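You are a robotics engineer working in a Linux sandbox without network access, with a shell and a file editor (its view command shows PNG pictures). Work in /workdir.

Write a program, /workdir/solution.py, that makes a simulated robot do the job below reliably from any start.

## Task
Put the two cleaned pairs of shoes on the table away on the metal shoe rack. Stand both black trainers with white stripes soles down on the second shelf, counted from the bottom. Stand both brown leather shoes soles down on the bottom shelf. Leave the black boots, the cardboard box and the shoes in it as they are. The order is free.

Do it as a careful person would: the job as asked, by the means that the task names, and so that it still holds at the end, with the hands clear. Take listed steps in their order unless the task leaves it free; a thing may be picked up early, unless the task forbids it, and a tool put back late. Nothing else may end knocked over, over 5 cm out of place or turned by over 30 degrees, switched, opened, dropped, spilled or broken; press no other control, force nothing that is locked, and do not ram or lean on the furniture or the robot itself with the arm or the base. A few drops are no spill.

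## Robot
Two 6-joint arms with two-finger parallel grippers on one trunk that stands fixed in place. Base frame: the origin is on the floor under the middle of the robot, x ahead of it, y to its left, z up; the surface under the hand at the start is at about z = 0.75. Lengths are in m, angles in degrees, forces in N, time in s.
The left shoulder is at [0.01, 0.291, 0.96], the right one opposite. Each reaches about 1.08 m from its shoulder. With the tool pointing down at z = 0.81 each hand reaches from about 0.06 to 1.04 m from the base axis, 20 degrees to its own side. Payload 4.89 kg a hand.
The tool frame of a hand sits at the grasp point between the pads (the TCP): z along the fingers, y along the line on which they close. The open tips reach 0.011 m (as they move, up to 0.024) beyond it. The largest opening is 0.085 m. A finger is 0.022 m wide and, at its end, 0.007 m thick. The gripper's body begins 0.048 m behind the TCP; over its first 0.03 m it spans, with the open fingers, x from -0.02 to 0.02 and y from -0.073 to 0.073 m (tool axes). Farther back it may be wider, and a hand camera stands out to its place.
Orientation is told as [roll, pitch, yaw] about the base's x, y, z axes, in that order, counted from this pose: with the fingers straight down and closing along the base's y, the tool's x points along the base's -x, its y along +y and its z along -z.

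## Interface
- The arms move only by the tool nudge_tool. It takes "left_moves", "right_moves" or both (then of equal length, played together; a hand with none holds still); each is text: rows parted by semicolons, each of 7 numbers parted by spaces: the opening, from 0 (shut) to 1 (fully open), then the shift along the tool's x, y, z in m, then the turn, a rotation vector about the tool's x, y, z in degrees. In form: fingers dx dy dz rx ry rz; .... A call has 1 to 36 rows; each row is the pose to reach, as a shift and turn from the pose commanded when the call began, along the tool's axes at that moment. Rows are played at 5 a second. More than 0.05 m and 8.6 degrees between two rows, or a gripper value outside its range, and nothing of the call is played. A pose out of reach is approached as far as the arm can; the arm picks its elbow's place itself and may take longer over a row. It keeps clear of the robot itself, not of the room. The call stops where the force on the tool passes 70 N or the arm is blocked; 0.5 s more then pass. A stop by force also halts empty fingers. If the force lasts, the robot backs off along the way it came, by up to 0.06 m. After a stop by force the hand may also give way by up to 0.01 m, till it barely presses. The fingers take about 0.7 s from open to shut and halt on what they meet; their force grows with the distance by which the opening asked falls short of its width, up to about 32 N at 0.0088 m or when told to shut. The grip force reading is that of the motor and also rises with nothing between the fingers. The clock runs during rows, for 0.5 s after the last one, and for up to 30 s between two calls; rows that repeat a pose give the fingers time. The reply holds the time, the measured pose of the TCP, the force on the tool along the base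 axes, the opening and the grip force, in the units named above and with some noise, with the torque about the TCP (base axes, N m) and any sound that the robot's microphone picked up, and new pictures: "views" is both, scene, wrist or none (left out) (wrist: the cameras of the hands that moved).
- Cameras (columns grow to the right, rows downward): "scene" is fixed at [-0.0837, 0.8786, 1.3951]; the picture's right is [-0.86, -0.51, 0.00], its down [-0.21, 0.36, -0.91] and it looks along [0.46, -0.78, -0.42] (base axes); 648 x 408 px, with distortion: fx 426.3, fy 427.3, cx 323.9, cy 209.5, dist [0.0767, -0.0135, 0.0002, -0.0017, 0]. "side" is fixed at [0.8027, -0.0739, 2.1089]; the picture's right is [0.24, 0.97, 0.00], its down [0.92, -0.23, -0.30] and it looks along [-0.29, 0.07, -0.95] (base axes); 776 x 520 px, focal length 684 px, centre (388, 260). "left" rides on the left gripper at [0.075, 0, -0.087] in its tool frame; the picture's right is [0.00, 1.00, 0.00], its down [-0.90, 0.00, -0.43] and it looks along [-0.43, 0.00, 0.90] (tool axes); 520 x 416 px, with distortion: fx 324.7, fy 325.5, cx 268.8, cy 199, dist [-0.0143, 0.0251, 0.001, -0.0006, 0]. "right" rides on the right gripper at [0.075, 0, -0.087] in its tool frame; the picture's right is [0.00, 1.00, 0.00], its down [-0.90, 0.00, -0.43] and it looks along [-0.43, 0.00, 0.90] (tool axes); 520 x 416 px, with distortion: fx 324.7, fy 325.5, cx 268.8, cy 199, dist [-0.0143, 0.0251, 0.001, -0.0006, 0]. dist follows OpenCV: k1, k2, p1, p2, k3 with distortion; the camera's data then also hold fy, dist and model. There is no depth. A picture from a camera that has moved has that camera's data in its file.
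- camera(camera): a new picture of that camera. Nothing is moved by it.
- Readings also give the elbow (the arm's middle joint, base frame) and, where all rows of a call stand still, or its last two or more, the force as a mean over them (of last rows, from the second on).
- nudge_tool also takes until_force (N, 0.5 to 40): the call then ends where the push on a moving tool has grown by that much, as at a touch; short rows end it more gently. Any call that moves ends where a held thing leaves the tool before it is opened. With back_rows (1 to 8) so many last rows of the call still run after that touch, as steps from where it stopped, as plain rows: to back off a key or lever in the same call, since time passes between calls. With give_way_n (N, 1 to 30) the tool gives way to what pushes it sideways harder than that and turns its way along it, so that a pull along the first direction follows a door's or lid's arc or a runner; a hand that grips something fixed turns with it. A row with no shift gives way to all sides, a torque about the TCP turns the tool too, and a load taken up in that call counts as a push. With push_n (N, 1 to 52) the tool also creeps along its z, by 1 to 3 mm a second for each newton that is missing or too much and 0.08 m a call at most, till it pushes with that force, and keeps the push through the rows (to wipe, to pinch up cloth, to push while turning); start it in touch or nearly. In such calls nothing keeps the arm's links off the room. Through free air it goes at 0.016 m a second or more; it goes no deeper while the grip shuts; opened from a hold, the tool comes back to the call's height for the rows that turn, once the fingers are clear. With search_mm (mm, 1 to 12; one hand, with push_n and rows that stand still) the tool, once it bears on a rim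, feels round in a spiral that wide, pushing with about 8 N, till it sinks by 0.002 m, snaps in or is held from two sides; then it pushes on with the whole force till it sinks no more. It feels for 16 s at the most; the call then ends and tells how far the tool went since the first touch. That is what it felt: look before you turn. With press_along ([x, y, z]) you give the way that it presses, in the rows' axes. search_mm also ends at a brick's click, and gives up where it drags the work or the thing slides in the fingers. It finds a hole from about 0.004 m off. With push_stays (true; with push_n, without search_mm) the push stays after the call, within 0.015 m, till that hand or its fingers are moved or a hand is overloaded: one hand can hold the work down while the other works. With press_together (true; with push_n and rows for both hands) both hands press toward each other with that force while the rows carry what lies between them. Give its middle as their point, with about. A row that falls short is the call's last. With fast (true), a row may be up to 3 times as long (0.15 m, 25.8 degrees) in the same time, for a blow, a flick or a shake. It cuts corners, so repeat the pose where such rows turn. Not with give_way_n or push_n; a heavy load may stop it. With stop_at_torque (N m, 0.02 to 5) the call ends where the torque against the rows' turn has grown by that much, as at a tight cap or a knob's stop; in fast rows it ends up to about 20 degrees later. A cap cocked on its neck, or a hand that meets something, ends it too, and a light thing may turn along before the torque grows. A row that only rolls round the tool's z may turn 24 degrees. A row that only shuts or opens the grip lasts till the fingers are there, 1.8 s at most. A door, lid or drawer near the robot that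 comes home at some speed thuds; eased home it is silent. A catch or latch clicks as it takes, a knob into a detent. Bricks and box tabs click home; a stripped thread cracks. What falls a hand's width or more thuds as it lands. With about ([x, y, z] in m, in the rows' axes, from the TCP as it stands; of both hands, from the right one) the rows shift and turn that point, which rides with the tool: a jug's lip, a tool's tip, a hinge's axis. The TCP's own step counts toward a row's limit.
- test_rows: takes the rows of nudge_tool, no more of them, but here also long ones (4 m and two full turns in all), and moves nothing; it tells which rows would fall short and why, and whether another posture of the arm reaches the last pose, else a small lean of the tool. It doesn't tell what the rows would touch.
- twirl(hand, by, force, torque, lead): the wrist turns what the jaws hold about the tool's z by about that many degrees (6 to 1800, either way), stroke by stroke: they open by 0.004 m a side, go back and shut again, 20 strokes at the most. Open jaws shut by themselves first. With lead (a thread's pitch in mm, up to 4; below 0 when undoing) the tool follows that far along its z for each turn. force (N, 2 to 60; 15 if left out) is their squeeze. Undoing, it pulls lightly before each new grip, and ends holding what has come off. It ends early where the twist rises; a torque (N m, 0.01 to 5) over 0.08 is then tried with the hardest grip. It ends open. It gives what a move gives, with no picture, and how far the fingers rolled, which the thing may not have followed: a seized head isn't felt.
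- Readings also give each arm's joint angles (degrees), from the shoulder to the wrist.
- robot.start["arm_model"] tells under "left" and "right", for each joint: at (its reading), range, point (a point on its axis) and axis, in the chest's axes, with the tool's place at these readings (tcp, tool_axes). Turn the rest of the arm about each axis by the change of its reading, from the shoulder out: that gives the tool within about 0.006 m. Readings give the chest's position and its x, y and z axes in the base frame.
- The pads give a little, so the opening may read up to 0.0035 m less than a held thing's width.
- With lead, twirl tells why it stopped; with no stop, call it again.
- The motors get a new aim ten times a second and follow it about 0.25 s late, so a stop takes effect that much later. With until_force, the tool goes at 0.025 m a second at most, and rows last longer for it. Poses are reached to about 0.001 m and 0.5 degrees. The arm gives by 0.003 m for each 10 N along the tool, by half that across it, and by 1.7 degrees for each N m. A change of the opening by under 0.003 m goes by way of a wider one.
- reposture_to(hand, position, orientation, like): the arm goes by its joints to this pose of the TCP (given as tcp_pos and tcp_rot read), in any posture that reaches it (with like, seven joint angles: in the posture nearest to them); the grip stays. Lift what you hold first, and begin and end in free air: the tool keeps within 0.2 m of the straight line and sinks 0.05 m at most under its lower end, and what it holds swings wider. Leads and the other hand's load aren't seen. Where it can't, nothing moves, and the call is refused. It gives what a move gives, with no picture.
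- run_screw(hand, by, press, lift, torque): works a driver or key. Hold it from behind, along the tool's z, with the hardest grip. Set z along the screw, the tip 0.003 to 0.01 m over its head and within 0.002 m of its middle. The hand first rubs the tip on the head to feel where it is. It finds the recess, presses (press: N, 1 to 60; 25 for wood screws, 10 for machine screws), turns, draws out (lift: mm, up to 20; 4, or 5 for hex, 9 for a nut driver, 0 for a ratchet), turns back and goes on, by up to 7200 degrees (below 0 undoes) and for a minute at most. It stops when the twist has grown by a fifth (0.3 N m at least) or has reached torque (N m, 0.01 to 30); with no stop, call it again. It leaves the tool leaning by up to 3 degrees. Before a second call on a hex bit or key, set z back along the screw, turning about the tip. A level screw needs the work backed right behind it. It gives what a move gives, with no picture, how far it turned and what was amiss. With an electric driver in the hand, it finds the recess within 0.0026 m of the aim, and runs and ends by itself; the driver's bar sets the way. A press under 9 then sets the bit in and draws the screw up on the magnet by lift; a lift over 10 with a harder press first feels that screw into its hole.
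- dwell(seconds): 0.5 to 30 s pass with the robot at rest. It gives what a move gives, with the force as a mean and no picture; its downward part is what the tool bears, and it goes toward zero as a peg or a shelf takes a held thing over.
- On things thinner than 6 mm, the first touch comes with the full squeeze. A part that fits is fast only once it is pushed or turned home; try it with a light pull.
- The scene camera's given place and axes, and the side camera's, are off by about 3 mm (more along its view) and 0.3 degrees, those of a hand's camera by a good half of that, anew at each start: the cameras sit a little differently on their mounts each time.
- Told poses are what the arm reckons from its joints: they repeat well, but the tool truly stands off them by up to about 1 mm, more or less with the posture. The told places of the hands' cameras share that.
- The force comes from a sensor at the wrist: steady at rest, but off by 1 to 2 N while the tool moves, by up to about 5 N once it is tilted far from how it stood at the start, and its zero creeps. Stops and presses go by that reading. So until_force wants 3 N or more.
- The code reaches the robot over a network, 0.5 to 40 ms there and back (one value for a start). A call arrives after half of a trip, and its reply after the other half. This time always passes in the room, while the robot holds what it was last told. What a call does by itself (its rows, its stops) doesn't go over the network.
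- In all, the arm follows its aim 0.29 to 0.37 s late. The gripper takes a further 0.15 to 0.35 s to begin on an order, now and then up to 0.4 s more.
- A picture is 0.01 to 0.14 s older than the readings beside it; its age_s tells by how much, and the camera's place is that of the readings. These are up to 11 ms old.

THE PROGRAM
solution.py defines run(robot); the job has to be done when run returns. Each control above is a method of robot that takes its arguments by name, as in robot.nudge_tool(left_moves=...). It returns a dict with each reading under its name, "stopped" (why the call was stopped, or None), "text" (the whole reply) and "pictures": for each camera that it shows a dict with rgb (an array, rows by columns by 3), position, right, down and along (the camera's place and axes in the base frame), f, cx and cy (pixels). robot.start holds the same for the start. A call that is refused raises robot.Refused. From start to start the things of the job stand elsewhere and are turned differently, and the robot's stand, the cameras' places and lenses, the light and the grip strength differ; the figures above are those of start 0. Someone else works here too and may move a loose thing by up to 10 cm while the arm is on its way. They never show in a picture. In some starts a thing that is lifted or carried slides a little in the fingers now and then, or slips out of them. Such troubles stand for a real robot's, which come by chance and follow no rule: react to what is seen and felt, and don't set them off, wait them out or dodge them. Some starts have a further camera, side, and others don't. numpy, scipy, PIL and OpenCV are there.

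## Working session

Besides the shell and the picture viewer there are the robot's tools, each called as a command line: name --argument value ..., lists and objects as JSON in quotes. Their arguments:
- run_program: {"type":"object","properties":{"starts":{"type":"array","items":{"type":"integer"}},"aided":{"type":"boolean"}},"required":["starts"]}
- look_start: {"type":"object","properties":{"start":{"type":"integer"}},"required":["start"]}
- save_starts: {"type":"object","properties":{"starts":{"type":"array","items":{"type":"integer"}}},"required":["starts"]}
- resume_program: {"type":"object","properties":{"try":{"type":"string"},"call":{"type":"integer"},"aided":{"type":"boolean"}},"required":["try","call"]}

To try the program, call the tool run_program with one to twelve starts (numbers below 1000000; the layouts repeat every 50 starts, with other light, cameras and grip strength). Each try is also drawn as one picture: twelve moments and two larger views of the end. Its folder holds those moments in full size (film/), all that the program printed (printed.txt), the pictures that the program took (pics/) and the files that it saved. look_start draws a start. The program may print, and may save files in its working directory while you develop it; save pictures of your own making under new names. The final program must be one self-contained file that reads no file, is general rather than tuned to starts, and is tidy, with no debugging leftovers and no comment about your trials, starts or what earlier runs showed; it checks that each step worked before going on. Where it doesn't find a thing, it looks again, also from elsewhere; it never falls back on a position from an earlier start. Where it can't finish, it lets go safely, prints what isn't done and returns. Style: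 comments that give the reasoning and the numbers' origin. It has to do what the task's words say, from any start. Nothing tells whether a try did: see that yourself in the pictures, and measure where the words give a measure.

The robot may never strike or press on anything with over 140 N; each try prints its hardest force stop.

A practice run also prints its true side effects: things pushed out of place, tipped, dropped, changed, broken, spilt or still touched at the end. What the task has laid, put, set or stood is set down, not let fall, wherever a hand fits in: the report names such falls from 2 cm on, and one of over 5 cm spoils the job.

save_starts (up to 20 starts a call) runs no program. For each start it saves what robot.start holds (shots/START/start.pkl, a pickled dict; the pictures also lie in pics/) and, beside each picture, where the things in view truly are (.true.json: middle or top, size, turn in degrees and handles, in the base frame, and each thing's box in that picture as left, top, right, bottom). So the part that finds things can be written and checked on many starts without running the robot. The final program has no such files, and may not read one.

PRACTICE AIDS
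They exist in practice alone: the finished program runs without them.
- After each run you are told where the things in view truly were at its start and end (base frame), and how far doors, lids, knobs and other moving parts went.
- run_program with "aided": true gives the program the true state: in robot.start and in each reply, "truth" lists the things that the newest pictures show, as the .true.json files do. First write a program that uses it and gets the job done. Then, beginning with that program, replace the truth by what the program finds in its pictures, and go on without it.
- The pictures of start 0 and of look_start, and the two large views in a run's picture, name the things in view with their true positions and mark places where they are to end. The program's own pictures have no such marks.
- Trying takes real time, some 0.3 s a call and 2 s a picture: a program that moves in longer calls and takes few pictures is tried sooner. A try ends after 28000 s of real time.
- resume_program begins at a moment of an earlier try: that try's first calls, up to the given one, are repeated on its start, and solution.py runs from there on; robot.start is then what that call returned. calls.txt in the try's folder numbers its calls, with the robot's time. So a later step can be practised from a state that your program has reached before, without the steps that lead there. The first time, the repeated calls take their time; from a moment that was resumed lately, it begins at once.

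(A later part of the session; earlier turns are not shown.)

```bash
cd /workdir && cat src/p1_geom.py src/p2_shape.py src/p3_see.py
```

```text
import itertools
from dataclasses import dataclass

import cv2
import numpy as np
from scipy.interpolate import PchipInterpolator
from scipy.ndimage import gaussian_filter1d, maximum_filter
from scipy.spatial.transform import Rotation

TABLE = 0.75                # height of the table top, given with the robot
HANDS = ("left", "right")
OTHER = {"left": "right", "right": "left"}


# --------------------------------------------------------------------------
# Poses: 4 x 4 matrices, lengths in m, angles in degrees
# --------------------------------------------------------------------------

def frame(position=(0, 0, 0), rotation=np.eye(3)):
    pose = np.eye(4)
    pose[:3, :3], pose[:3, 3] = rotation, position
    return pose


def shift(x=0.0, y=0.0, z=0.0):
    return frame((x, y, z))


def turn(axis, degrees):
    c, s = np.cos(np.radians(degrees)), np.sin(np.radians(degrees))
    i, j = {"x": (1, 2), "y": (2, 0), "z": (0, 1)}[axis]
    pose = np.eye(4)
    pose[i, i], pose[i, j], pose[j, i], pose[j, j] = c, -s, s, c
    return pose


def standing(x, y, z, yaw):
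    return shift(x, y, z) @ turn("z", yaw)


def inverse(pose):
    return frame(-pose[:3, :3].T @ pose[:3, 3], pose[:3, :3].T)


def place(pose, points):
    return np.asarray(points) @ pose[:3, :3].T + pose[:3, 3]


def unit(vectors):
    return vectors / (np.linalg.norm(vectors, axis=-1, keepdims=True) + 1e-12)


def wrap(degrees):
    return (degrees + 180.0) % 360.0 - 180.0


def yaw_of(pose):
    return np.degrees(np.arctan2(pose[1, 0], pose[0, 0]))


def tilt_of(pose):
    return np.degrees(np.arccos(np.clip(pose[2, 2], -1, 1)))


def gap(a, b):
    """Distance and angle between two poses."""
    cosine = (np.trace(a[:3, :3].T @ b[:3, :3]) - 1) / 2
    return np.linalg.norm(a[:3, 3] - b[:3, 3]), np.degrees(np.arccos(np.clip(cosine, -1, 1)))


FINGERS_DOWN = frame(rotation=np.diag([-1.0, 1.0, -1.0]))


def tool_pose(position, heading=0.0, pitch=0.0, roll=0.0):
    """Fingers down, then swung forward by pitch; the hand camera ends up underneath."""
    return shift(*position) @ turn("z", heading) @ turn("x", roll) @ turn("y", -pitch) @ FINGERS_DOWN


# --------------------------------------------------------------------------
# The two kinds of shoe
# --------------------------------------------------------------------------

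# Cross-sections of a left shoe from heel to toe in mm, measured in close-up
# pictures. The shoe's frame lies under its middle, x toward the toe. Columns:
#   the sole:      x, centre line, half width, underside, upper edge
#   the top line:  x, centre line, half width of opening or lacing, height, rise of the tongue
SECTIONS = {
    "trainer": """
        -143   1   0   7  42  -132   2   0 129   0
        -140   1  13   7  42  -132   2   3 126   0
        -134   1  26   6  43  -128   2  12 119   0
        -123   1  38   3  44  -117   2  20 109   0
        -105   1  43   0  40  -103   1  23 101   0
         -85   1  44   0  39   -85   1  24  95   0
         -52   3  41   0  35   -44   1  19 109   3
         -26   5  40   0  33   -27   1  10 115   0
           0   7  44   0  31     0   0  10 107   0
          45   2  55   0  27    41  -1   8  81   0
          80  -2  54   2  26    75  -2   0  72   0
         110  -5  46  10  29   100  -3   0  67   0
         130  -7  28  16  34   112  -4   0  61   0
         142  -7  15  20  28   118  -4   0  57   0
         146  -7   0  22  25   118  -3   0  55   0""",
    "leather": """
        -133   1   0   1  24  -124   2   0  85   0
        -130   1  12   1  24  -123   2   8  84   0
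        -123   1  26   2  23  -121   2  13  82   0
        -115   1  31   0  25  -113   1  18  82   0
        -100   2  35   0  25  -100   1  21  76   0
         -80   3  36   0  25   -80   1  22  73   0
         -52   4  35   0  23   -51   1  20  78   3
         -22   6  34   6  20   -22   1   9  84   0
           0   6  37   7  20     0   2  10  80   0
          47   1  46   6  18    45   0   9  58   0
          75  -2  45   6  17    70  -1   0  54   0
         100  -5  39   9  16    90  -2   0  47   0
         118  -7  27  12  16   100  -3   0  43   0
         129  -7  12  12  16   105  -3   0  41   0
         132  -7   0  13  16   108  -3   0  39   0""",
}
TONGUE_ROW, LACES_ROW, VAMP_ROW = 6, 7, 9       # where the opening, the collar and the lacing end
COLLAR_THICKNESS = {"trainer": 0.010, "leather": 0.004}

BACKGROUND, UPPER, SOLE, COLLAR, INSIDE, LACING, TREAD = range(7)
# Which parts look lighter than which; parts of equal rank show no dependable edge between them.
TONE = {"trainer": np.array([0, 1, 2, 2, 1, 1, 1]),
        "leather": np.array([0, 3, 3, 3, 1, 2, 3])}


class Shape:
    """Surface of one shoe as quads, each labelled with the part that it belongs to."""

    def __init__(self, kind, foot):
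        self.kind, self.foot = kind, foot       # foot: +1 left, -1 right (the mirror image)
        table = np.array(SECTIONS[kind].split(), float).reshape(-1, 10) / 1000
        self.length, self.width, self.height = np.ptp(table[:, 0]), 2 * table[:, 2].max(), table[:, 8].max()
        rows = np.arange(0, len(table) - 0.9, 0.5)
        columns = PchipInterpolator(np.arange(len(table)), table)(rows).T[:, :, None]
        x, centre, half, under, welt, top_x, top_centre, mouth, top, tongue = columns

        # Half a section: across the tread, up the sole, up the upper along a
        # superellipse, then a lid over the opening, which looks dark from all sides.
        collar = COLLAR_THICKNESS[kind] / (top - welt)
        rise = np.hstack([np.array([0, 0.3, 0.6, 0.8, 1]) * (1 - collar), 1 - collar / 3, np.ones_like(top)])
        foot_x, foot_half = x * (1 - 0.003 / x.max()), half * 0.93      # the sole stands out by 3 mm
        padding = COLLAR_THICKNESS[kind] / np.hypot(foot_x - top_x, foot_half - mouth) * (rows[:, None] < LACES_ROW)
        bulge = np.maximum(np.abs(1 - rise ** 2.4) ** (1 / 2.4), np.minimum(padding, 1) * (rise < 1))
        xs = np.hstack([x, x, x, top_x + (foot_x - top_x) * bulge, top_x, top_x])
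        mid = np.hstack([centre, centre, centre, top_centre + (centre - top_centre) * bulge, top_centre, top_centre])
        out = np.hstack([0 * half, 0.97 * half, half, mouth + (foot_half - mouth) * bulge, mouth / 2, 0 * half])
        zs = np.hstack([under, under, welt, welt + rise * (top - welt), top + 0.75 * tongue, top + tongue])
        bands = np.array([TREAD, SOLE, SOLE] + [UPPER] * 4 + [COLLAR] * 2 + [INSIDE] * 2)
        one, other = (np.stack([xs, foot * (mid + side * out), zs], axis=-1) for side in (1, -1))
        grid = np.hstack([one, other[:, -2::-1]])
        self.quads = np.stack([grid[:-1, :-1], grid[:-1, 1:], grid[1:, 1:], grid[1:, :-1]], axis=2).reshape(-1, 4, 3)
        self.centres = self.quads.mean(axis=1)
        crossed = foot * np.cross(self.quads[:, 2] - self.quads[:, 0], self.quads[:, 3] - self.quads[:, 1])
        self.normals, self.areas = unit(crossed), np.linalg.norm(crossed, axis=1) / 2

        parts = np.tile(np.concatenate([bands, bands[::-1]]), len(rows) - 1)
        row = np.repeat(rows[:-1], 2 * len(bands))
        parts[(parts == COLLAR) & (row >= LACES_ROW)] = UPPER
        parts[(parts == INSIDE) & (row >= TONGUE_ROW)] = LACING
        parts[(parts == LACING) & (row >= VAMP_ROW)] = UPPER
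        self.parts = parts
        self.hull = grid[[0, 4, 8, 11, 14, 16, 18, 20, 22, 24, 28]][:, [1, 5, 9, 13, 17, 21]].reshape(-1, 3)
        # Three boxes (lower and upper corner) that hold it: heel and collar, instep, toe.
        points = grid.reshape(-1, 3)
        pieces = [points[(points[:, 0] >= a) & (points[:, 0] <= b)] for a, b in ((-1, 0.01), (0, 0.065), (0.055, 1))]
        self.boxes = np.array([[piece.min(axis=0), piece.max(axis=0)] for piece in pieces])


SHAPES = {(kind, foot): Shape(kind, foot) for kind in SECTIONS for foot in (1, -1)}


@dataclass(eq=False)
class Shoe:
    shape: Shape
    pose: np.ndarray
    match: float = 0.0      # share of its edges that the pictures bear out, 0 to 1

    @property
    def kind(self):
        return self.shape.kind

    @property
    def middle(self):
        return place(self.pose, (0, 0, self.shape.height / 2))


# --------------------------------------------------------------------------
# Pictures, and fitting a shoe's edges to them
# --------------------------------------------------------------------------

def sample(image, pixels):
    """Image values at pixel positions of shape (rows, columns, 2); zero outside the image."""
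    return cv2.remap(image, pixels.astype(np.float32), None, cv2.INTER_LINEAR)


class View:
    """A picture with its lens distortion taken out, and the place it was taken from."""

    def __init__(self, picture):
        fx, fy = picture["f"], picture.get("fy", picture["f"])
        self.focal, self.centre = np.array([fx, fy]), np.array([picture["cx"], picture["cy"]])
        self.pose = frame(picture["position"], np.stack([picture[k] for k in ("right", "down", "along")], axis=1))
        self.eye = self.pose[:3, 3]
        self.size = picture["rgb"].shape[:2]
        lens = np.array([[fx, 0, picture["cx"]], [0, fy, picture["cy"]], [0, 0, 1]])
        maps = cv2.initUndistortRectifyMap(lens, np.array(picture.get("dist", np.zeros(5)), float), None,
                                           lens, self.size[::-1], cv2.CV_32FC1)
        self.rgb = cv2.remap(np.ascontiguousarray(picture["rgb"]), *maps, cv2.INTER_LINEAR,
                             borderMode=cv2.BORDER_REPLICATE)
        # Logarithms turn brightness and colour cast into mere offsets; the 10 keeps the
        # grain of the darkest pixels down. Channels: lightness, redness, yellowness.
        red, green, blue = cv2.split(np.log(cv2.GaussianBlur(self.rgb.astype(np.float32), (0, 0), 0.7) + 10))
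        self.tones = cv2.merge([(red + green + blue) / 3, cv2.GaussianBlur(red - green, (0, 0), 0.8),
                                cv2.GaussianBlur(green - blue, (0, 0), 0.8)])
        self.clear = np.zeros(self.size, np.uint8)      # 1 where nothing known hides the scene
        self.clear[3:-3, 3:-3] = 1

    def project(self, points):
        local = (points - self.eye) @ self.pose[:3, :3]
        depth = np.maximum(local[..., 2:], 1e-3)
        return local[..., :2] / depth * self.focal + self.centre, depth[..., 0]

    def back_project(self, pixels, depth):
        flat = (pixels - self.centre) / self.focal
        return place(self.pose, np.column_stack([flat, np.ones(len(flat))]) * depth[:, None])

    def hide(self, balls):
        """Blank out what the robot covers; balls are rows of x, y, z and radius."""
        pixels, depth = self.project(balls[:, :3])
        for pixel, z, radius in zip(pixels, depth, balls[:, 3]):
            if z > 1.5 * radius and np.abs(pixel).max() < 2000:
                cv2.circle(self.clear, tuple(int(v) for v in pixel), int(self.focal[0] * (radius + 0.003) / z), 0, -1)

    def render(self, shape, pose):
        """Which quad of the shape shows at each pixel (-1: none), painted from back to front."""
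        pixels, depth = self.project(place(pose, shape.quads))
        facing = np.einsum("ij,ij->i", shape.normals, place(inverse(pose), self.eye) - shape.centres) > 0
        shown = np.flatnonzero(facing & (depth.min(axis=1) > 0.02))
        index = np.full(self.size, -1, np.int32)
        corners = np.round(pixels * 16).astype(np.int32)
        for i in shown[np.argsort(-depth[shown].mean(axis=1))]:
            cv2.fillConvexPoly(index, corners[i], int(i), shift=4)
        return index

    def clear_of(self, shoes, target):
        """The clear mask less those shoes that stand nearer than the target point."""
        clear = self.clear.copy()
        for shoe in shoes:
            if np.linalg.norm(shoe.middle - self.eye) < np.linalg.norm(target - self.eye):
                clear[self.render(shoe.shape, shoe.pose) >= 0] = 0
        return clear


def model_edges(view, shape, pose, clear):
    """Points on the outline and between parts: pixel, outward normal, sign of the step, quad."""
    index = view.render(shape, pose)
    tone = np.where(index >= 0, TONE[shape.kind][shape.parts[index]], 0).astype(np.uint8)
    found = [np.zeros((0, 6))]
    for rank in range(1, tone.max() + 1):
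        for line in cv2.findContours((tone >= rank).astype(np.uint8), cv2.RETR_LIST, cv2.CHAIN_APPROX_NONE)[0]:
            line = line[:, 0]
            if len(line) < 20:
                continue
            tangent = unit(gaussian_filter1d(line.astype(float), 3, axis=0, order=1, mode="wrap"))
            normal = np.column_stack([-tangent[:, 1], tangent[:, 0]])
            beyond = np.clip(np.round(line + 2 * normal).astype(int), 0, np.array(view.size[::-1]) - 1)
            beyond = tone[beyond[:, 1], beyond[:, 0]]
            # The background may be lighter or darker, so the outline has no sign.
            keep = (clear[line[:, 1], line[:, 0]] > 0) & (beyond == rank - 1)
            rows = np.column_stack([line, normal, np.full(len(line), rank > 1), index[line[:, 1], line[:, 0]]])
            found.append(rows[keep])
    found = np.vstack(found)
    found = found[::max(2, len(found) // 260)]
    return found[:, :2], found[:, 2:4], -found[:, 4], found[:, 5].astype(int)


def picture_edges(view, pixels, normals, signs, reach):
    """The five clearest steps across each model edge: their offsets in pixels and strengths (0 to 1)."""
    offsets = np.arange(-reach - 2, reach + 3)
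    line = pixels[:, None] + offsets[:, None] * normals[:, None]
    sideways = 1.5 * np.column_stack([-normals[:, 1], normals[:, 0]])[:, None]
    profile = sum(sample(view.tones, line + k * sideways) for k in (-1, 0, 1)) / 3
    step = profile[:, 2:] - profile[:, :-2]
    size = np.where(signs[:, None] == 0, np.linalg.norm(step * (1, 2, 1.5), axis=2), signs[:, None] * step[..., 0])
    before, here, after = size[:, :-2], size[:, 1:-1], size[:, 2:]
    peaks = np.where((here > before) & (here >= after) & (sample(view.clear, line[:, 2:-2]) > 0), here, 0)
    where = offsets[2:-2] + (before - after) / (2 * np.minimum(before - 2 * here + after, -1e-6))
    best = np.argsort(-peaks, axis=1)[:, :5]
    peaks = np.maximum(np.take_along_axis(peaks, best, 1), 0)
    # A step of 12 % counts half: wood grain stays below that, a shoe's edge lies above.
    return np.take_along_axis(where, best, 1), peaks ** 2 / (peaks ** 2 + 0.12 ** 2)


def edge_terms(views, clears, shoe, reach):
    """For all views: how each edge point moves with the pose, and the steps found near it, in m."""
    terms = []
    for view, clear in zip(views, clears):
        pixels, normals, signs, quads = model_edges(view, shoe.shape, shoe.pose, clear)
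        if len(pixels) < 10:
            continue
        depth = view.project(place(shoe.pose, shoe.shape.centres[quads]))[1]
        points = view.back_project(pixels, depth)
        scale = depth / view.focal[0]
        slant = -np.sum(normals * (pixels - view.centre) / view.focal, axis=1)
        push = np.column_stack([normals, slant]) @ view.pose[:3, :3].T
        where, strength = picture_edges(view, pixels, normals, signs, int(np.clip(reach / np.median(scale), 4, 45)))
        # An edge is good to 1.2 pixels, and to the 1.2 mm that the shape tables are good to.
        terms.append((np.hstack([push, np.cross(points - shoe.middle, push)]), where * scale[:, None], strength,
                      np.hypot(1.2 * scale, 0.0012)))
    return [np.concatenate(column) for column in zip(*terms)]


def agreement(moved, where, strength, blur):
    return strength * np.exp(-0.5 * ((where - moved[..., None]) / blur[:, None]) ** 2)


ON_LEVEL = np.array([1, 1, 0, 0, 0, 9.0])       # a shoe that stands may slide and turn;
IN_AIR = np.array([1, 1, 1, 9.0, 9.0, 9.0])     # 9 rad per m moves its ends as far as its middle


def fit_shoe(views, shoe, reach, freedom=ON_LEVEL, others=()):
    """Move the shoe by up to about reach so that its edges lie on those in the pictures."""
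    clears = [view.clear_of(others, shoe.middle) for view in views]
    shoe = Shoe(shoe.shape, shoe.pose)
    random = np.random.default_rng(0)
    for spread in (reach / 2, reach / 5, 0.001):
        terms = edge_terms(views, clears, shoe, 2.5 * spread + 0.005)
        if not terms:
            return shoe
        slope, where, strength, fine = terms
        slope = slope * freedom
        # Random tries get past the wrong edges; reweighted least squares then settles on the right ones.
        tries = np.vstack([np.zeros(6), random.normal(0, spread, (400 if spread > 0.001 else 0, 6))])
        blur = np.hypot(fine, spread / 3)
        scores = agreement(tries @ slope.T, where, strength, blur).max(axis=2).mean(axis=1)
        settled = []
        for move in tries[np.argsort(-scores)[:4]]:
            for width in np.geomspace(spread / 3, 0.0003, 8):
                blur = np.hypot(fine, width)
                pull = agreement(slope @ move, where, strength, blur)
                pull /= (pull.sum(axis=1, keepdims=True) + 0.3) * blur[:, None] ** 2
                # Neighbouring points err alike, so 20 of them count as one against the expected spread.
                normal = slope.T @ (slope * pull.sum(axis=1)[:, None]) + 20 * np.eye(6) / max(spread, 0.003) ** 2
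                move = np.linalg.solve(normal, slope.T @ (pull * where).sum(axis=1))
            settled.append((agreement(slope @ move, where, strength, fine).max(axis=1).mean(), move * freedom))
        match, move = max(settled, key=lambda entry: entry[0])
        about = frame(shoe.middle + move[:3], Rotation.from_rotvec(move[3:]).as_matrix())
        shoe = Shoe(shoe.shape, about @ shift(*-shoe.middle) @ shoe.pose, match)
    return shoe
```

```bash
cd /workdir && cat src/p4_find.py src/p5_room.py
```

```text
# --------------------------------------------------------------------------
# Finding the rack
# --------------------------------------------------------------------------

# The rack's frame lies on the floor under the middle of its shelves, x into the rack.
# All sizes were measured in pictures.
SHELF_TOPS = TABLE + 0.121 + 0.175 * np.arange(4)
SHELF_OF = {"leather": SHELF_TOPS[0], "trainer": SHELF_TOPS[1]}
RODS, ROD_RADIUS = np.array([-0.12, -0.04, 0.04, 0.12]), 0.005
POST_X, POST_Y = 0.135, 0.325
SHELF_FRONT, SHELF_HALF_WIDTH = -0.15, 0.305
TABLE_X, TABLE_Y = (-0.557, 0.16), (-0.34, 0.875)


def rack_tubes():
    """Points on the axes of the bright tubes, and the tubes' directions; the joints are black and left out."""
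    rods = [(x, y, top - ROD_RADIUS) for x in RODS for y in np.linspace(-0.28, 0.28, 9) for top in SHELF_TOPS[:3]]
    posts = [(x, y, top + z) for x in (-POST_X, POST_X) for y in (-POST_Y, POST_Y)
             for top in SHELF_TOPS[:3] for z in np.linspace(-0.11, -0.04, 4)]
    return np.array(rods + posts), np.array([(0, 1, 0)] * len(rods) + [(0, 0, 1)] * len(posts))


def tube_scores(views, placements, blur):
    """For rows of x, y and yaw: the share of rod and of post points that show lighter than both their sides."""
    points, directions = rack_tubes()
    turns = Rotation.from_euler("z", placements[:, 2:], degrees=True).as_matrix()
    world = np.einsum("nij,kj->nki", turns, points) + (placements * (1, 1, 0))[:, None]
    lighter, seen = 0, 0
    for view in views:
        # Steel stands out best in red, against both the turquoise wall and the dark table.
        red = cv2.GaussianBlur(np.log(view.rgb[..., 0] + np.float32(10)), (0, 0), blur)
        aside = 1.9 * ROD_RADIUS * unit(np.cross(directions, world - view.eye))
        pixels = [view.project(world + k * aside)[0] for k in (-1, -0.3, 0.3, 1)]
        before, near, far, after = (sample(red, at) for at in pixels)
        clear = sample(view.clear, pixels[0]) * sample(view.clear, pixels[-1])
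        lighter = lighter + clear * np.tanh(np.maximum(np.minimum(near - before, far - after), 0) / 0.25)
        seen = seen + clear
    is_rod = directions[:, 1] > 0
    return np.stack([lighter[:, part].sum(axis=1) / (seen[:, part].sum(axis=1) + 10) for part in (is_rod, ~is_rod)])


def find_rack(views):
    """The rack's pose and the lesser of its two scores: a grid over all that the arms reach, then ever finer."""
    best = np.array([0.95, 0.0, 0.0])
    for spans, counts, blur in (((0.3, 0.24, 0), (76, 61, 1), 1.5), ((0.012, 0.012, 5), (9, 9, 11), 1.0),
                                ((0.004, 0.004, 0.8), (9, 9, 5), 0.7)):
        grid = best + list(itertools.product(*(np.linspace(-span, span, n) for span, n in zip(spans, counts))))
        scores = tube_scores(views, grid, blur)
        winner = scores.sum(axis=0).argmax()
        best = grid[winner]
    return standing(best[0], best[1], 0, best[2]), scores[:, winner].min()


# --------------------------------------------------------------------------
# Finding shoes on the table
# --------------------------------------------------------------------------

# Lightness, redness and yellowness of each part against the table's, and their spreads;
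# measured in pictures from above.
WOOD = (0, 0, 0, 0.12, 0.035, 0.022)
LOOKS = {"trainer": {UPPER: (-0.7, -0.08, -0.09, 0.35, 0.05, 0.04), SOLE: (0.3, 0.08, 0.14, 0.45, 0.07, 0.07),
                     COLLAR: (0.1, -0.01, -0.02, 0.5, 0.05, 0.03), INSIDE: (-1.15, -0.03, -0.07, 0.4, 0.05, 0.04),
                     LACING: (-0.85, -0.07, -0.09, 0.3, 0.05, 0.03), TREAD: (0.1, 0.08, 0.12, 0.6, 0.1, 0.1)},
         "leather": {UPPER: (-0.35, 0.07, 0.03, 0.25, 0.09, 0.04), SOLE: (-0.5, 0.03, 0, 0.3, 0.07, 0.04),
                     COLLAR: (-0.45, 0.11, 0.04, 0.3, 0.06, 0.04), INSIDE: (-1.05, 0.12, 0.06, 0.3, 0.06, 0.05),
                     LACING: (-0.85, 0.07, 0.01, 0.3, 0.04, 0.04), TREAD: (-0.5, 0.03, 0, 0.4, 0.1, 0.06)}}
CELL, LAYER = 0.006, 0.015
SEARCH_X, SEARCH_Y = np.arange(-0.72, 0.0, CELL), np.arange(-0.5, 0.74, CELL)
BORDER = 26         # cells: half a shoe's length


def likelihood(tones, look):
    """Logarithm of a bell with wide tails, so that a highlight or a shadow does little harm."""
    return -np.log(look[3:]).sum() - 3.5 * np.log1p((((tones - look[:3]) / look[3:]) ** 2).sum(axis=-1) / 4)


def table_grid(rack, height):
    return place(rack, np.stack(np.meshgrid(SEARCH_X, SEARCH_Y, [height], indexing="ij"), axis=-1)[:, :, 0])


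def against_wood(view, rack):
    """The picture's tones less those that the bare table has about there, or None if it doesn't show the table."""
    pixels = view.project(table_grid(rack, TABLE)[BORDER + 4:-BORDER, BORDER + 4:-2 * BORDER])[0]
    shown = sample(view.clear, pixels) > 0
    if shown.sum() < 200:
        return None
    wood = np.median(sample(view.tones, pixels)[shown], axis=0)
    small = cv2.resize(view.tones, None, fx=0.25, fy=0.25, interpolation=cv2.INTER_AREA)
    local = wood
    for lighter in (0.15, 0.03):        # shoes and shadows are darker than the wood, so start from the light side
        weight = np.exp(-0.5 * (((small - local - (lighter, 0, 0)) / (0.2, 0.05, 0.03)) ** 2).sum(axis=2))[..., None]
        sums = cv2.GaussianBlur(np.dstack([weight * (small - wood), weight]), (0, 0), 9)
        local = wood + sums[..., :3] / (sums[..., 3:] + 0.01)
    return view.tones - cv2.resize(local, view.size[::-1]).astype(np.float32)


def evidence(views, rack):
    """For each kind, part and layer above the table: a map of how much more it looks like that part than not."""
    layers = TABLE + LAYER * np.arange(9)
    sums = {kind: np.zeros((TREAD + 1, len(layers), len(SEARCH_X), len(SEARCH_Y)), np.float32) for kind in LOOKS}
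    seen = np.zeros((len(layers), len(SEARCH_X), len(SEARCH_Y)), np.float32)
    for view in views:
        tones = against_wood(view, rack)
        if tones is None:
            continue
        pixels = [view.project(table_grid(rack, height))[0] for height in layers]
        clear = np.array([sample(view.clear, at) for at in pixels])
        seen += clear
        # What is neither wood nor shoe, like the floor or the box, may have any colour.
        other = np.logaddexp(likelihood(tones, WOOD), 2.0)
        for kind, looks in LOOKS.items():
            for part, look in looks.items():
                odds = np.clip(likelihood(tones, look) - other, -2, 2).astype(np.float32)
                sums[kind][part] += clear * np.array([sample(odds, at) for at in pixels])
    return {kind: total / (seen + 0.3) for kind, total in sums.items()}


def likely_places(maps, rack, shape, attitude, count):
    """The best few poses of a shoe lying in this attitude: its upper side is slid over the maps at every yaw."""
    weights = shape.areas * (shape.normals @ attitude[2, :3] - 0.2)
    upward = weights > 0
    weights, parts = weights[upward] / weights[upward].sum(), shape.parts[upward]
    yaws = np.arange(0, 360, 6)
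    size = np.array(maps.shape[2:]) - 2 * BORDER
    scores = np.zeros((len(yaws), *size), np.float32)
    for score, yaw in zip(scores, yaws):
        points = place(turn("z", yaw) @ attitude, shape.centres[upward])
        cells = np.round(points / (CELL, CELL, LAYER)).astype(int) + (BORDER, BORDER, 0)
        for (i, j, layer), part, weight in zip(cells, parts, weights):
            score += weight * maps[part, min(layer, maps.shape[1] - 1), i:i + size[0], j:j + size[1]]
    peaks = np.argwhere(scores == maximum_filter(scores, (9, 11, 11), mode=("wrap", "nearest", "nearest")))
    peaks = peaks[np.argsort(-scores[tuple(peaks.T)])[:count]]
    return [(scores[k, i, j], rack @ standing(SEARCH_X[i + BORDER], SEARCH_Y[j + BORDER], TABLE, yaws[k]) @ attitude)
            for k, i, j in peaks]


# --------------------------------------------------------------------------
# The arms as balls, the room as boxes, and routes between them
# --------------------------------------------------------------------------

# From robot.start["arm_model"], for the right arm; the left one is its mirror image.
SHOULDER = np.array([0.06, -0.42, 0.96])
UPPER_ARM, FOREARM, WRIST_OFFSET, WRIST_LINK, WRIST_TO_TCP = 0.425, 0.392, 0.134, 0.1, 0.242
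# The joints' ranges, narrowed by some degrees and kept away from a stretched elbow or wrist.
JOINT_RANGE = np.array([[-120, 120], [-80, 100], [15, 162], [-55, 262], [22, 158], [-171, 171]])
CAMERA = np.array([0.075, 0, -0.087])           # in the tool frame, as given
CAMERA_AXIS = np.array([-0.43, 0, 0.903])
FULL_OPENING = 0.085
ARM_MARGIN, HAND_MARGIN = 0.015, 0.006


def hand_balls(opening):
    """The gripper in its tool frame (x, y, z, radius), traced from a picture taken by the other hand."""
    half = opening * FULL_OPENING / 2
    side = [(0, half + 0.007, z, 0.012) for z in (0.011, -0.002, -0.015)]
    side += [(0, half + 0.016, -0.034, 0.02), (0, 0.032 + 0.75 * half, -0.048, 0.017),
             (0, 0.043 + half / 2, -0.068, 0.019), (0, 0.018, -0.095, 0.028)]
    middle = [(0, 0, -0.068, 0.022), (0, 0, -0.125, 0.04), (0, 0, -0.165, 0.04),
              (-0.043, 0, -0.092, 0.017), (-0.043, 0, -0.113, 0.017),       # the box on its back
              (0.082, 0, -0.098, 0.022), (0.05, 0, -0.115, 0.012)]          # the camera and its stalk
    return np.vstack([side, np.array(side) * (1, -1, 1, 1), middle])


def carried(poses, balls):
    """Balls given in the tool frame, for each of the tool's poses."""
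    centres = np.einsum("nij,kj->nki", poses[:, :3, :3], balls[:, :3]) + poses[:, None, :3, 3]
    return np.concatenate([centres, np.broadcast_to(balls[:, 3:], centres.shape[:2] + (1,))], axis=2)


def posture(hand, poses):
    """Joint angles (NaN if out of reach) and the arm's balls, in the elbow-up posture that it starts in."""
    mirror = np.array([1, -1 if hand == "left" else 1, 1])
    across, along = poses[:, :3, 0] * mirror, poses[:, :3, 2] * mirror
    wrist = poses[:, :3, 3] * mirror - WRIST_TO_TCP * along - SHOULDER
    up = np.array([0, 0, 1.0])
    with np.errstate(invalid="ignore"):
        pan = np.arctan2(wrist[:, 1], wrist[:, 0]) - np.arcsin(WRIST_OFFSET / np.hypot(wrist[:, 0], wrist[:, 1]))
        ahead = np.column_stack([np.cos(pan), np.sin(pan), 0 * pan])
        inward = np.cross(up, ahead)
        link = unit(np.cross(along, inward))
        bend = wrist - WRIST_LINK * link
        out, height = np.sum(bend * ahead, axis=1), bend[:, 2]
        elbow = np.arccos((out ** 2 + height ** 2 - UPPER_ARM ** 2 - FOREARM ** 2) / (2 * UPPER_ARM * FOREARM))
        lift = np.arctan2(out, height) - np.arctan2(FOREARM * np.sin(elbow), UPPER_ARM + FOREARM * np.cos(elbow))
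        joints = np.degrees(np.column_stack([
            pan, lift, elbow, lift + elbow + np.arctan2(link[:, 2], np.sum(link * ahead, axis=1)),
            np.arccos(np.sum(along * inward, axis=1)),
            np.arctan2(np.sum(np.cross(across, link) * along, axis=1), -np.sum(link * across, axis=1))]))
    knee = UPPER_ARM * (np.sin(lift)[:, None] * ahead + np.cos(lift)[:, None] * up)
    base = 0 * wrist
    tubes = [(base - 0.08 * up, base + 0.07 * inward, 0.07, 2),                     # from, to, radius, balls
             (base + 0.138 * inward, knee + 0.138 * inward, 0.06, 7),
             (knee + 0.07 * inward, knee, 0.06, 2),
             (knee, bend - WRIST_OFFSET * inward, 0.045, 8),
             (bend - 0.15 * inward, bend, 0.043, 4),
             (bend - 0.02 * link, wrist, 0.043, 3),
             (wrist - 0.02 * along, wrist + 0.04 * along, 0.043, 2)]
    balls = [np.column_stack([(a + (b - a) * t + SHOULDER) * mirror, np.full(len(a), radius)])
             for a, b, radius, count in tubes for t in np.linspace(0, 1, count)]
    return joints, np.stack(balls, axis=1)


INNER_ARM = 16      # so many of the arm's balls lie far enough from the hand to be hit by it


def boxes(*rows):
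    """Rows of x, y and z ranges as lower and upper corners."""
    return np.array(rows, float).reshape(-1, 3, 2).transpose(0, 2, 1)


# What stands about the rack, in the rack's frame.
FURNITURE = boxes(
    (*TABLE_X, *TABLE_Y, 0, TABLE),
    (-2, 2, -1, -0.6, 0, 3), (0.16, 1, -2, 2, 0, 3),                                # the walls
    *[(-0.126, 0.126, -0.32, 0.32, top - 2 * ROD_RADIUS, top) for top in SHELF_TOPS],
    (-0.147, 0.147, 0.305, 0.342, TABLE, 1.55), (-0.147, 0.147, -0.342, -0.305, TABLE, 1.55),
    (-0.2, 0.16, -0.6, -0.34, 0.95, 1.2),                                           # a charger's lead
    (-0.16, 0.15, -0.3, -0.05, SHELF_TOPS[2], SHELF_TOPS[3]),                       # the boots
    (-0.25, 0.16, 0.357, 0.75, TABLE, 0.95), (-0.24, 0.16, 0.378, 0.75, 0.95, 1.042),       # the box
    (-0.308, -0.24, 0.42, 0.73, 0.865, 0.95), (-0.27, -0.24, 0.4, 0.73, 0.95, 1.042),       # its front flap
    (-0.5, -0.4, 0.52, 0.86, TABLE, 0.83))                                          # the brushes
STAND = boxes((-0.12, 0.17, -0.56, 0.56, 0, 0.79), (-0.13, -0.05, -0.04, 0.04, 0.8, 1.7),
              (-0.15, 0.05, -0.1, 0.1, 1.55, 1.85))


def box_distance(balls, pose, corners):
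    """Least room between each pose's balls and some boxes that are given in a frame."""
    local = place(inverse(pose), balls[..., :3])[..., None, :]
    beyond = np.maximum(corners[:, 0] - local, local - corners[:, 1])
    distance = np.linalg.norm(np.maximum(beyond, 0), axis=-1) + np.minimum(beyond.max(axis=-1), 0)
    return (distance.min(axis=-1) - balls[..., 3]).min(axis=-1)


def ball_distance(a, b):
    apart = np.linalg.norm(a[:, :, None, :3] - b[:, None, :, :3], axis=-1)
    return (apart - a[:, :, None, 3] - b[:, None, :, 3]).min(axis=(1, 2))


def load_balls(shape, in_tool, swing=0.09):
    """A held shoe in the tool frame; it may hang askew by 5 degrees (0.09 rad) about the fingers."""
    points = place(in_tool, shape.hull)
    return np.column_stack([points, 0.004 + swing * np.linalg.norm(points, axis=1)])


def heading_of(pose):
    return np.degrees(np.arctan2(-pose[0, 1], pose[1, 1]))


def blend(a, b, shares, pivot, spin=None):
    """Poses from a to b. The pivot goes straight and the turn about the vertical is kept
    apart from the tilt, so a level shoe stays level; spin tells which way round."""
    if spin is None:
        spin = wrap(heading_of(b) - heading_of(a))
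    shares = np.asarray(shares)[:, None]
    rest = Rotation.from_matrix((turn("z", -spin) @ b)[:3, :3] @ a[:3, :3].T).as_rotvec()
    rotations = (Rotation.from_rotvec(shares * (0, 0, np.radians(spin))) * Rotation.from_rotvec(shares * rest))
    poses = np.tile(np.eye(4), (len(shares), 1, 1))
    poses[:, :3, :3] = rotations.as_matrix() @ a[:3, :3]
    poses[:, :3, 3] = place(a, pivot) * (1 - shares) + place(b, pivot) * shares - poses[:, :3, :3] @ pivot
    return poses


@dataclass
class Leg:
    """One straight piece of a route."""
    start: np.ndarray
    end: np.ndarray
    pivot: tuple = (0.0, 0.0, 0.0)
    spin: float = None

    def at(self, shares):
        return blend(self.start, self.end, shares, np.array(self.pivot), self.spin)

    def extent(self):
        """Length of the TCP's way, and the angle turned."""
        poses = self.at(np.linspace(0, 1, 7))
        return np.sum([gap(a, b) for a, b in zip(poses, poses[1:])], axis=0)

    def poses(self, step=0.025, angle=6.0):
        length, turned = self.extent()
        return self.at(np.linspace(0, 1, int(max(length / step, turned / angle)) + 2))


@dataclass
class Space:
    """What one arm has to keep clear of."""
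    hand: str
    rack: np.ndarray
    shoes: list
    other_arm: np.ndarray
    opening: float

    def things_distance(self, balls):
        room = np.minimum(box_distance(balls, self.rack, FURNITURE), box_distance(balls, np.eye(4), STAND))
        for shoe in self.shoes:
            room = np.minimum(room, box_distance(balls, shoe.pose, shoe.shape.boxes))
        return room

    def room(self, poses, load=None):
        """Least room beyond the margins over a run of poses; below zero they won't do."""
        poses = np.reshape(poses, (-1, 4, 4))
        joints, arm = posture(self.hand, poses)
        within = np.all((joints > JOINT_RANGE[:, 0]) & (joints < JOINT_RANGE[:, 1]))
        if not within or np.abs(np.diff(joints, axis=0)).max(initial=0) > 25:
            return -1.0
        held = hand_balls(self.opening) + (0, 0, 0, HAND_MARGIN)
        held = carried(poses, held if load is None else np.vstack([held, load]))
        moving = np.concatenate([arm[:, 3:] + (0, 0, 0, ARM_MARGIN), held], axis=1)
        # The robot keeps clear of itself and would stop short, so its own parts get a wider berth.
        return min(self.things_distance(moving).min(), ball_distance(held, arm[:, :INNER_ARM]).min() - 0.015,
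                   ball_distance(moving, self.other_arm[None]).min() - 0.025)

    def route(self, start, goal, load=None, tries=60):
        """Legs from start to goal, or None. Straight if it can be, else up and over, else by random detours."""
        pivot = np.array([0, 0, -0.12]) if load is None else load[:, :3].mean(axis=0)
        at_start, at_goal = self.room(start, load), self.room(goal, load)
        if at_goal < 0:
            return None
        short = wrap(heading_of(goal) - heading_of(start))
        spins = [short, short - np.copysign(360, short)] if abs(short) > 50 else [short]
        random = np.random.default_rng(0)
        best, best_cost = None, np.inf
        for attempt in range(tries):
            spin = spins[attempt % len(spins)]
            stage = attempt // len(spins)
            stops = [(start, 0.0), (goal, 1.0)]
            if stage > 0:
                rise = 0.04 * (stage - 1) if stage < 6 else random.uniform(0, 0.25)
                level = max(start[2, 3], goal[2, 3]) + rise
                stops[1:1] = [(shift(z=level - start[2, 3]) @ start, 0.0), (shift(z=level - goal[2, 3]) @ goal, 1.0)]
            if stage >= 6:
                share = random.choice([0, 0.5, 1])
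                middle = blend(stops[1][0], stops[2][0], [share], pivot, spin)[0]
                where = start[:3, 3] + (goal[:3, 3] - start[:3, 3]) * random.uniform(0, 1) - middle[:3, 3]
                aside = shift(where[0] + random.uniform(-0.2, 0.1), where[1] + random.uniform(-0.2, 0.2))
                stops[2:2] = [(aside @ middle, share)]
                stops = [stop for i, stop in enumerate(stops) if i not in (1, 3) or random.random() < 0.6]
            legs = [Leg(a, b, pivot, spin * (v - u)) for (a, u), (b, v) in zip(stops, stops[1:])
                    if u != v or gap(a, b)[0] > 0.001]
            cost = sum(leg.extent() @ (1, 0.001) + 0.03 for leg in legs)
            for i, leg in enumerate(legs):
                if cost >= best_cost:
                    break
                poses = leg.poses()
                room = self.room(poses, load)
                if room < (min(0, max(at_start, -0.1) - 0.002) if i == 0 else 0):
                    cost = np.inf
                # A little detour for more room is worth it, and so is keeping a shoe over the table.
                cost += 10 * max(0, min(0.025, at_start, at_goal) - room)
                if load is not None:
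                    middles = place(inverse(self.rack), poses[:, :3, :3] @ pivot + poses[:, :3, 3])
                    cost += 5 * max(0, TABLE_X[0] + 0.06 - middles[:, 0].min())
            if cost < best_cost:
                best, best_cost = legs, cost
            if best is not None and (stage >= 16 or best_cost < 1.1 * Leg(start, goal).extent() @ (1, 0.001) + 0.1):
                break
        return best
```

```bash
cd /workdir && cat src/p6_drive.py src/p7_plan.py
```

```text
# --------------------------------------------------------------------------
# Driving the robot
# --------------------------------------------------------------------------

class Setback(Exception):
    """A step didn't work; the job takes a new look and plans again."""


class Arms:
    """Moves given as poses in the base frame, and the newest readings."""

    def __init__(self, robot):
        self.robot = robot
        self.readings = robot.start
        self.opening = {hand: 1.0 for hand in HANDS}

    def pose(self, hand):
        rotation = Rotation.from_euler("xyz", self.readings[f"{hand}_tcp_rot"], degrees=True).as_matrix()
        return frame(self.readings[f"{hand}_tcp_pos"], rotation) @ FINGERS_DOWN

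    def width(self, hand):
        return self.readings[f"{hand}_opening"]

    def balls(self, hand):
        pose = self.pose(hand)[None]
        gripper = carried(pose, hand_balls(self.width(hand) / FULL_OPENING))
        return np.vstack([np.nan_to_num(posture(hand, pose)[1][0]), gripper[0]])

    def wrench(self, hand):
        """Force and torque on the tool at rest."""
        self.readings = self.robot.dwell(seconds=0.6)
        return np.array(self.readings[f"{hand}_contact_force"]), np.array(self.readings[f"{hand}_moment"])

    def view(self, camera):
        view = View(self.robot.camera(camera=camera)["pictures"][camera])
        for hand in HANDS:
            view.hide(self.balls(hand))
        return view

    def play(self, hand, poses, **options):
        """One call through these poses; tells why it stopped early, if it did."""
        here = inverse(self.pose(hand))
        rows = []
        for pose in poses:
            step = here @ pose
            numbers = (self.opening[hand], *step[:3, 3], *Rotation.from_matrix(step[:3, :3]).as_rotvec(degrees=True))
            rows.append(" ".join(f"{number:.5f}" for number in numbers))
        self.readings = self.robot.nudge_tool(**{f"{hand}_moves": "; ".join(rows)}, **options)
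        return self.readings["stopped"]

    def set_fingers(self, hand, opening):
        self.opening[hand] = opening
        self.play(hand, [self.pose(hand)])

    def follow(self, hand, legs, step=0.04, angle=7.0):
        """Run legs through free air, easing in and out of each so that no corner is cut and no load jerked."""
        for leg in legs:
            leg = Leg(self.pose(hand), leg.end, leg.pivot, leg.spin)
            if leg.spin is not None:
                leg.spin += wrap(heading_of(leg.end) - heading_of(leg.start) - leg.spin)
            length, turned = leg.extent()
            rows = int(1.6 * max(length / step, turned / angle)) + 2    # easing makes the middle 1.57 times as fast
            calls = -(-rows // 36)
            rows = -(-rows // calls)
            eased = (1 - np.cos(np.pi * np.arange(1, rows + 1) / rows)) / 2
            for call in range(calls):
                stopped = self.play(hand, leg.at((call + eased) / calls))
                if stopped:
                    raise Setback(f"the {hand} arm was stopped: {stopped}")
            distance, twist = gap(self.pose(hand), leg.end)
            if distance > 0.012 or twist > 4:
                raise Setback(f"the {hand} hand fell short by {distance:.3f} m and {twist:.0f} degrees")

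    def move(self, hand, goal, step=0.04):
        self.follow(hand, [Leg(self.pose(hand), goal)], step)

    def feel(self, hand, goal, force, step=0.004):
        """Go slowly toward the goal until something pushes back; tells how far from it the hand ends."""
        start = self.pose(hand)
        length, turned = gap(start, goal)
        rows = int(np.clip(max(length / step, turned / 2), 2, 36))
        self.play(hand, Leg(start, goal).at(np.arange(1, rows + 1) / rows), until_force=force)
        return gap(self.pose(hand), goal)[0]


# --------------------------------------------------------------------------
# Choosing what to do next
# --------------------------------------------------------------------------

# The fingers pinch one side of the collar. The weight hangs 6 cm ahead of them and would
# turn the shoe in the pads, so each grip sits where the heel then bears against the finger.
# Rows: TCP in the shoe's frame (x, y, z), the tool's pitch, the wall's angle to the shoe's axis.
# Only the first, flat grip fits under the shelf above; the steeper ones need less room behind the heel.
GRIPS = {"trainer": [(-0.072, 0.028, 0.093, 44, -4), (-0.100, 0.028, 0.090, 10, 2), (-0.105, 0.028, 0.090, 0, 4)],
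         "leather": [(-0.068, 0.026, 0.064, 45, -3), (-0.075, 0.026, 0.059, 20, -4), (-0.088, 0.026, 0.061, 4, 0)]}
WALL_LEAN = 6           # the collar leans inward by this much
PINCH_OPENING = 0.34    # 29 mm: the inner finger then runs down the middle of the 45 mm opening
APPROACH = 0.1          # from here the fingertips clear the heel and the camera sees the opening
PAIR_SPACING = 0.165    # leaves room for the gripper's knuckles beside the first shoe
# Heels jut out from a shelf and are in the gripper's way underneath. The boots stand on the
# right, so the trainers go to the left, and the leather shoes to the right again.
PAIR_MIDDLES = {"trainer": (0.11, 0.13), "leather": (-0.125, -0.06, 0, 0.06, 0.12)}
PARKED = {"left": tool_pose((0.2, 0.72, 1.28), 45), "right": tool_pose((0.30, -0.36, 1.30), 0)}


def grips_of(kind, flat_only=False):
    """Tool poses in the shoe's frame; a steep hand may also turn its camera toward the toe."""
    poses = []
    for x, y, z, pitch, angle in GRIPS[kind][:1 if flat_only else None]:
        for side in (1, -1):
            pose = tool_pose((x, side * y, z), side * angle, pitch, side * WALL_LEAN)
            poses += [pose] if pitch > 10 else [pose, pose @ turn("z", 180)]
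    return poses


def backed(pose, distance=APPROACH):
    return pose @ shift(z=-distance)


def looking(target, heading, elevation, distance):
    """Tool pose whose camera sees the target 8 degrees off its axis, on the side away from the fingers."""
    aside = np.degrees(np.arcsin(-CAMERA_AXIS[0])) - 8
    pose = tool_pose((0, 0, 0), heading, 90 - aside - elevation)
    sight = np.array([-np.sin(np.radians(aside)), 0, np.cos(np.radians(aside))])
    return shift(*target) @ pose @ shift(*-(CAMERA + distance * sight))


def insertion(rack, shape, depth, y):
    """The shoe's poses on its way onto its shelf: in front of the rack, nearly in, just above the rods.

    It goes in high and toe up, as far as the 16 cm between two shelves allow, because a
    shoe only ever sags in the fingers. It comes down as the gripper nears the rod above."""
    top = SHELF_OF[shape.kind]
    high = min(0.04, 0.148 - shape.height)
    return [rack @ shift(x, y, top + z) @ turn("y", -toe_up) for x, z, toe_up in (
        (RODS[0] - 0.045 - shape.length / 2, high + 0.004, 3), (depth - 0.04, high, 2), (depth, 0.006, 0))]


@dataclass
class Plan:
    hand: str
    shoe: Shoe
    grip: np.ndarray        # the tool in the shoe's frame
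    goal: np.ndarray        # where the shoe is to stand
    on_rack: bool


class Planner:
    def __init__(self, rack, shoes):
        self.rack, self.shoes = rack, shoes

    def space(self, hand, without=None, opening=PINCH_OPENING):
        parked = PARKED[OTHER[hand]][None]
        other = np.vstack([posture(OTHER[hand], parked)[1][0], carried(parked, hand_balls(1.0))[0]])
        return Space(hand, self.rack, [shoe for shoe in self.shoes if shoe is not without], other, opening)

    def reach_room(self, hand, shoe, grip, pose=None):
        """Room for the hand on its last stretch to a grip, the shoe being where it is or at pose."""
        tool = (shoe.pose if pose is None else pose) @ grip
        return self.space(hand, shoe).room(Leg(backed(tool), tool).at([0, 0.35, 0.7, 1]))

    def clear_above(self, hand, shoe, pose, grip):
        """The lowest tool pose straight above a grip at which the held shoe is clear of everything."""
        space, tool = self.space(hand, shoe), pose @ grip
        load = load_balls(shoe.shape, inverse(grip))
        for height in (0.04, 0.07, 0.1, 0.13, 0.16):
            raised = shift(z=height) @ tool
            if space.room(raised) < 0:
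                return None
            if space.room(raised, load) >= 0:
                return raised
        return None

    def slots(self, kind):
        """Places along the shelf, best first: a pair stands side by side."""
        mates = [place(inverse(self.rack), shoe.middle)[1] for shoe in self.shoes
                 if shoe.kind == kind and shelf_under(self.rack, shoe) == SHELF_OF[kind]]
        if mates:
            wanted = [mates[0] + side * (PAIR_SPACING + more) for more in (0, -0.02, 0.04, 0.1) for side in (1, -1)]
        else:
            wanted = [middle + side * PAIR_SPACING / 2 for middle in PAIR_MIDDLES[kind] for side in (1, -1)]
        return [y for y in wanted if abs(y) < SHELF_HALF_WIDTH - 0.085]

    def way_in(self, hand, shoe, grip, y):
        """How deep this grip can set the shoe into the rack at y, or None.

        The gripper meets the front rod of the shelf above before the shoe is fully in."""
        space = self.space(hand, shoe)
        for depth in np.arange(-0.02, -0.052, -0.005):
            tools = [pose @ grip for pose in insertion(self.rack, shoe.shape, depth, y)]
            down = shift(z=-0.006) @ tools[-1]
            path = np.concatenate([Leg(a, b).poses() for a, b in zip(tools, tools[1:])]
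                                  + [Leg(down, backed(down)).poses()])
            if space.room(path) >= 0:
                sole = carried(path, load_balls(shoe.shape, inverse(grip), swing=0.02))
                beside = [box_distance(sole, other.pose, other.shape.boxes).min() for other in space.shoes]
                return depth if min(beside, default=1) > 0 else None
        return None

    def to_rack(self, shoe, pose=None, shunned=()):
        """A plan that takes the shoe straight to its shelf, from where it is or from pose."""
        pose = shoe.pose if pose is None else pose
        options = [(self.reach_room(hand, shoe, grip, pose), hand, grip)
                   for hand in HANDS for grip in grips_of(shoe.kind, flat_only=True)]
        options = [option for option in options if option[0] >= 0]
        options.sort(key=lambda option: (was_tried(shunned, shoe, *option[1:]), -min(option[0], 0.02),
                                         (option[1] == "left") != (pose[1, 3] > 0)))
        for _, hand, grip in options:
            raised = self.clear_above(hand, shoe, pose, grip)
            for y in self.slots(shoe.kind) if raised is not None else ():
                depth = self.way_in(hand, shoe, grip, y)
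                if depth is None:
                    continue
                entry = insertion(self.rack, shoe.shape, depth, y)[0] @ grip
                if self.space(hand, shoe).route(raised, entry, load_balls(shoe.shape, inverse(grip)), tries=16):
                    return Plan(hand, shoe, grip, self.rack @ shift(depth, y, SHELF_OF[shoe.kind]), True)
        return None

    def free_spots(self, shoe):
        """Places on the table, toe toward the rack, that the shoe fits in; near and straight ones first."""
        spots = []
        outline = np.column_stack([shoe.shape.hull, np.full(len(shoe.shape.hull), 0.025)])
        others = self.space("left", shoe)
        for x, y, yaw in itertools.product((-0.305, -0.345, -0.385), np.arange(-0.24, 0.37, 0.04),
                                           (0, 20, -20, 40, -40, 60, -60)):
            pose = self.rack @ standing(x, y, TABLE, yaw)
            # Lifted by its own margin, so that the table top doesn't count as being in the way.
            if others.things_distance(carried((shift(z=0.027) @ pose)[None], outline))[0] >= 0:
                if place(inverse(self.rack) @ pose, shoe.shape.hull)[:, 1].min() > TABLE_Y[0] + 0.02:
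                    spots.append((np.linalg.norm(pose[:2, 3] - shoe.pose[:2, 3]) + 0.003 * abs(yaw), pose))
        return [pose for _, pose in sorted(spots, key=lambda spot: spot[0])]

    def to_table(self, shoe, shunned=()):
        """A plan that turns the shoe and sets it down where the flat grip has room."""
        options = [(self.reach_room(hand, shoe, grip), hand, grip) for hand in HANDS for grip in grips_of(shoe.kind)]
        options = [(room, hand, grip, self.clear_above(hand, shoe, shoe.pose, grip))
                   for room, hand, grip in options if room >= 0]
        options = [option for option in options if option[3] is not None]
        options.sort(key=lambda option: (was_tried(shunned, shoe, *option[1:3]), -min(option[0], 0.015),
                                         (option[1] == "left") != (shoe.pose[1, 3] > 0)))
        routes = 0
        for spot in self.free_spots(shoe) if options else ():
            if max(self.reach_room(hand, shoe, grip, spot)
                   for hand in HANDS for grip in grips_of(shoe.kind, flat_only=True)) < 0.012:
                continue
            for _, hand, grip, raised in options:
                above = self.reach_room(hand, shoe, grip, spot) >= 0 and self.clear_above(hand, shoe, spot, grip)
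                if not isinstance(above, np.ndarray):
                    continue
                routes += 1
                if routes > 60:
                    return None
                if self.space(hand, shoe).route(raised, above, load_balls(shoe.shape, inverse(grip)), tries=16):
                    if self.to_rack(shoe, spot):
                        return Plan(hand, shoe, grip, spot, False)
                    break
        return None

    def next_plan(self, shunned=()):
        """Shoes that can go straight in go first, which also makes room to turn the others."""
        waiting = [shoe for shoe in self.shoes if not is_put_away(self.rack, shoe)]
        waiting.sort(key=lambda shoe: shoe.pose[0, 3])
        for make in (self.to_rack, self.to_table):
            for shoe in waiting:
                plan = make(shoe, shunned=shunned)
                if plan:
                    return plan
        return None


def was_tried(plans, shoe, hand, grip):
    """How often this grip has already failed on a shoe at about this place."""
    return sum(plan.hand == hand and np.allclose(plan.grip, grip) and gap(plan.shoe.pose, shoe.pose)[0] < 0.02
               for plan in plans)


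def shelf_under(rack, shoe):
    """Height of the shelf that the shoe is on, or None."""
    x, y, z = place(inverse(rack), shoe.middle)
    below = [top for top in SHELF_TOPS if top < z]
    return below[-1] if below and x > RODS[0] and abs(y) < SHELF_HALF_WIDTH else None


def is_put_away(rack, shoe):
    return shelf_under(rack, shoe) == SHELF_OF[shoe.kind] and tilt_of(shoe.pose) < 15
```

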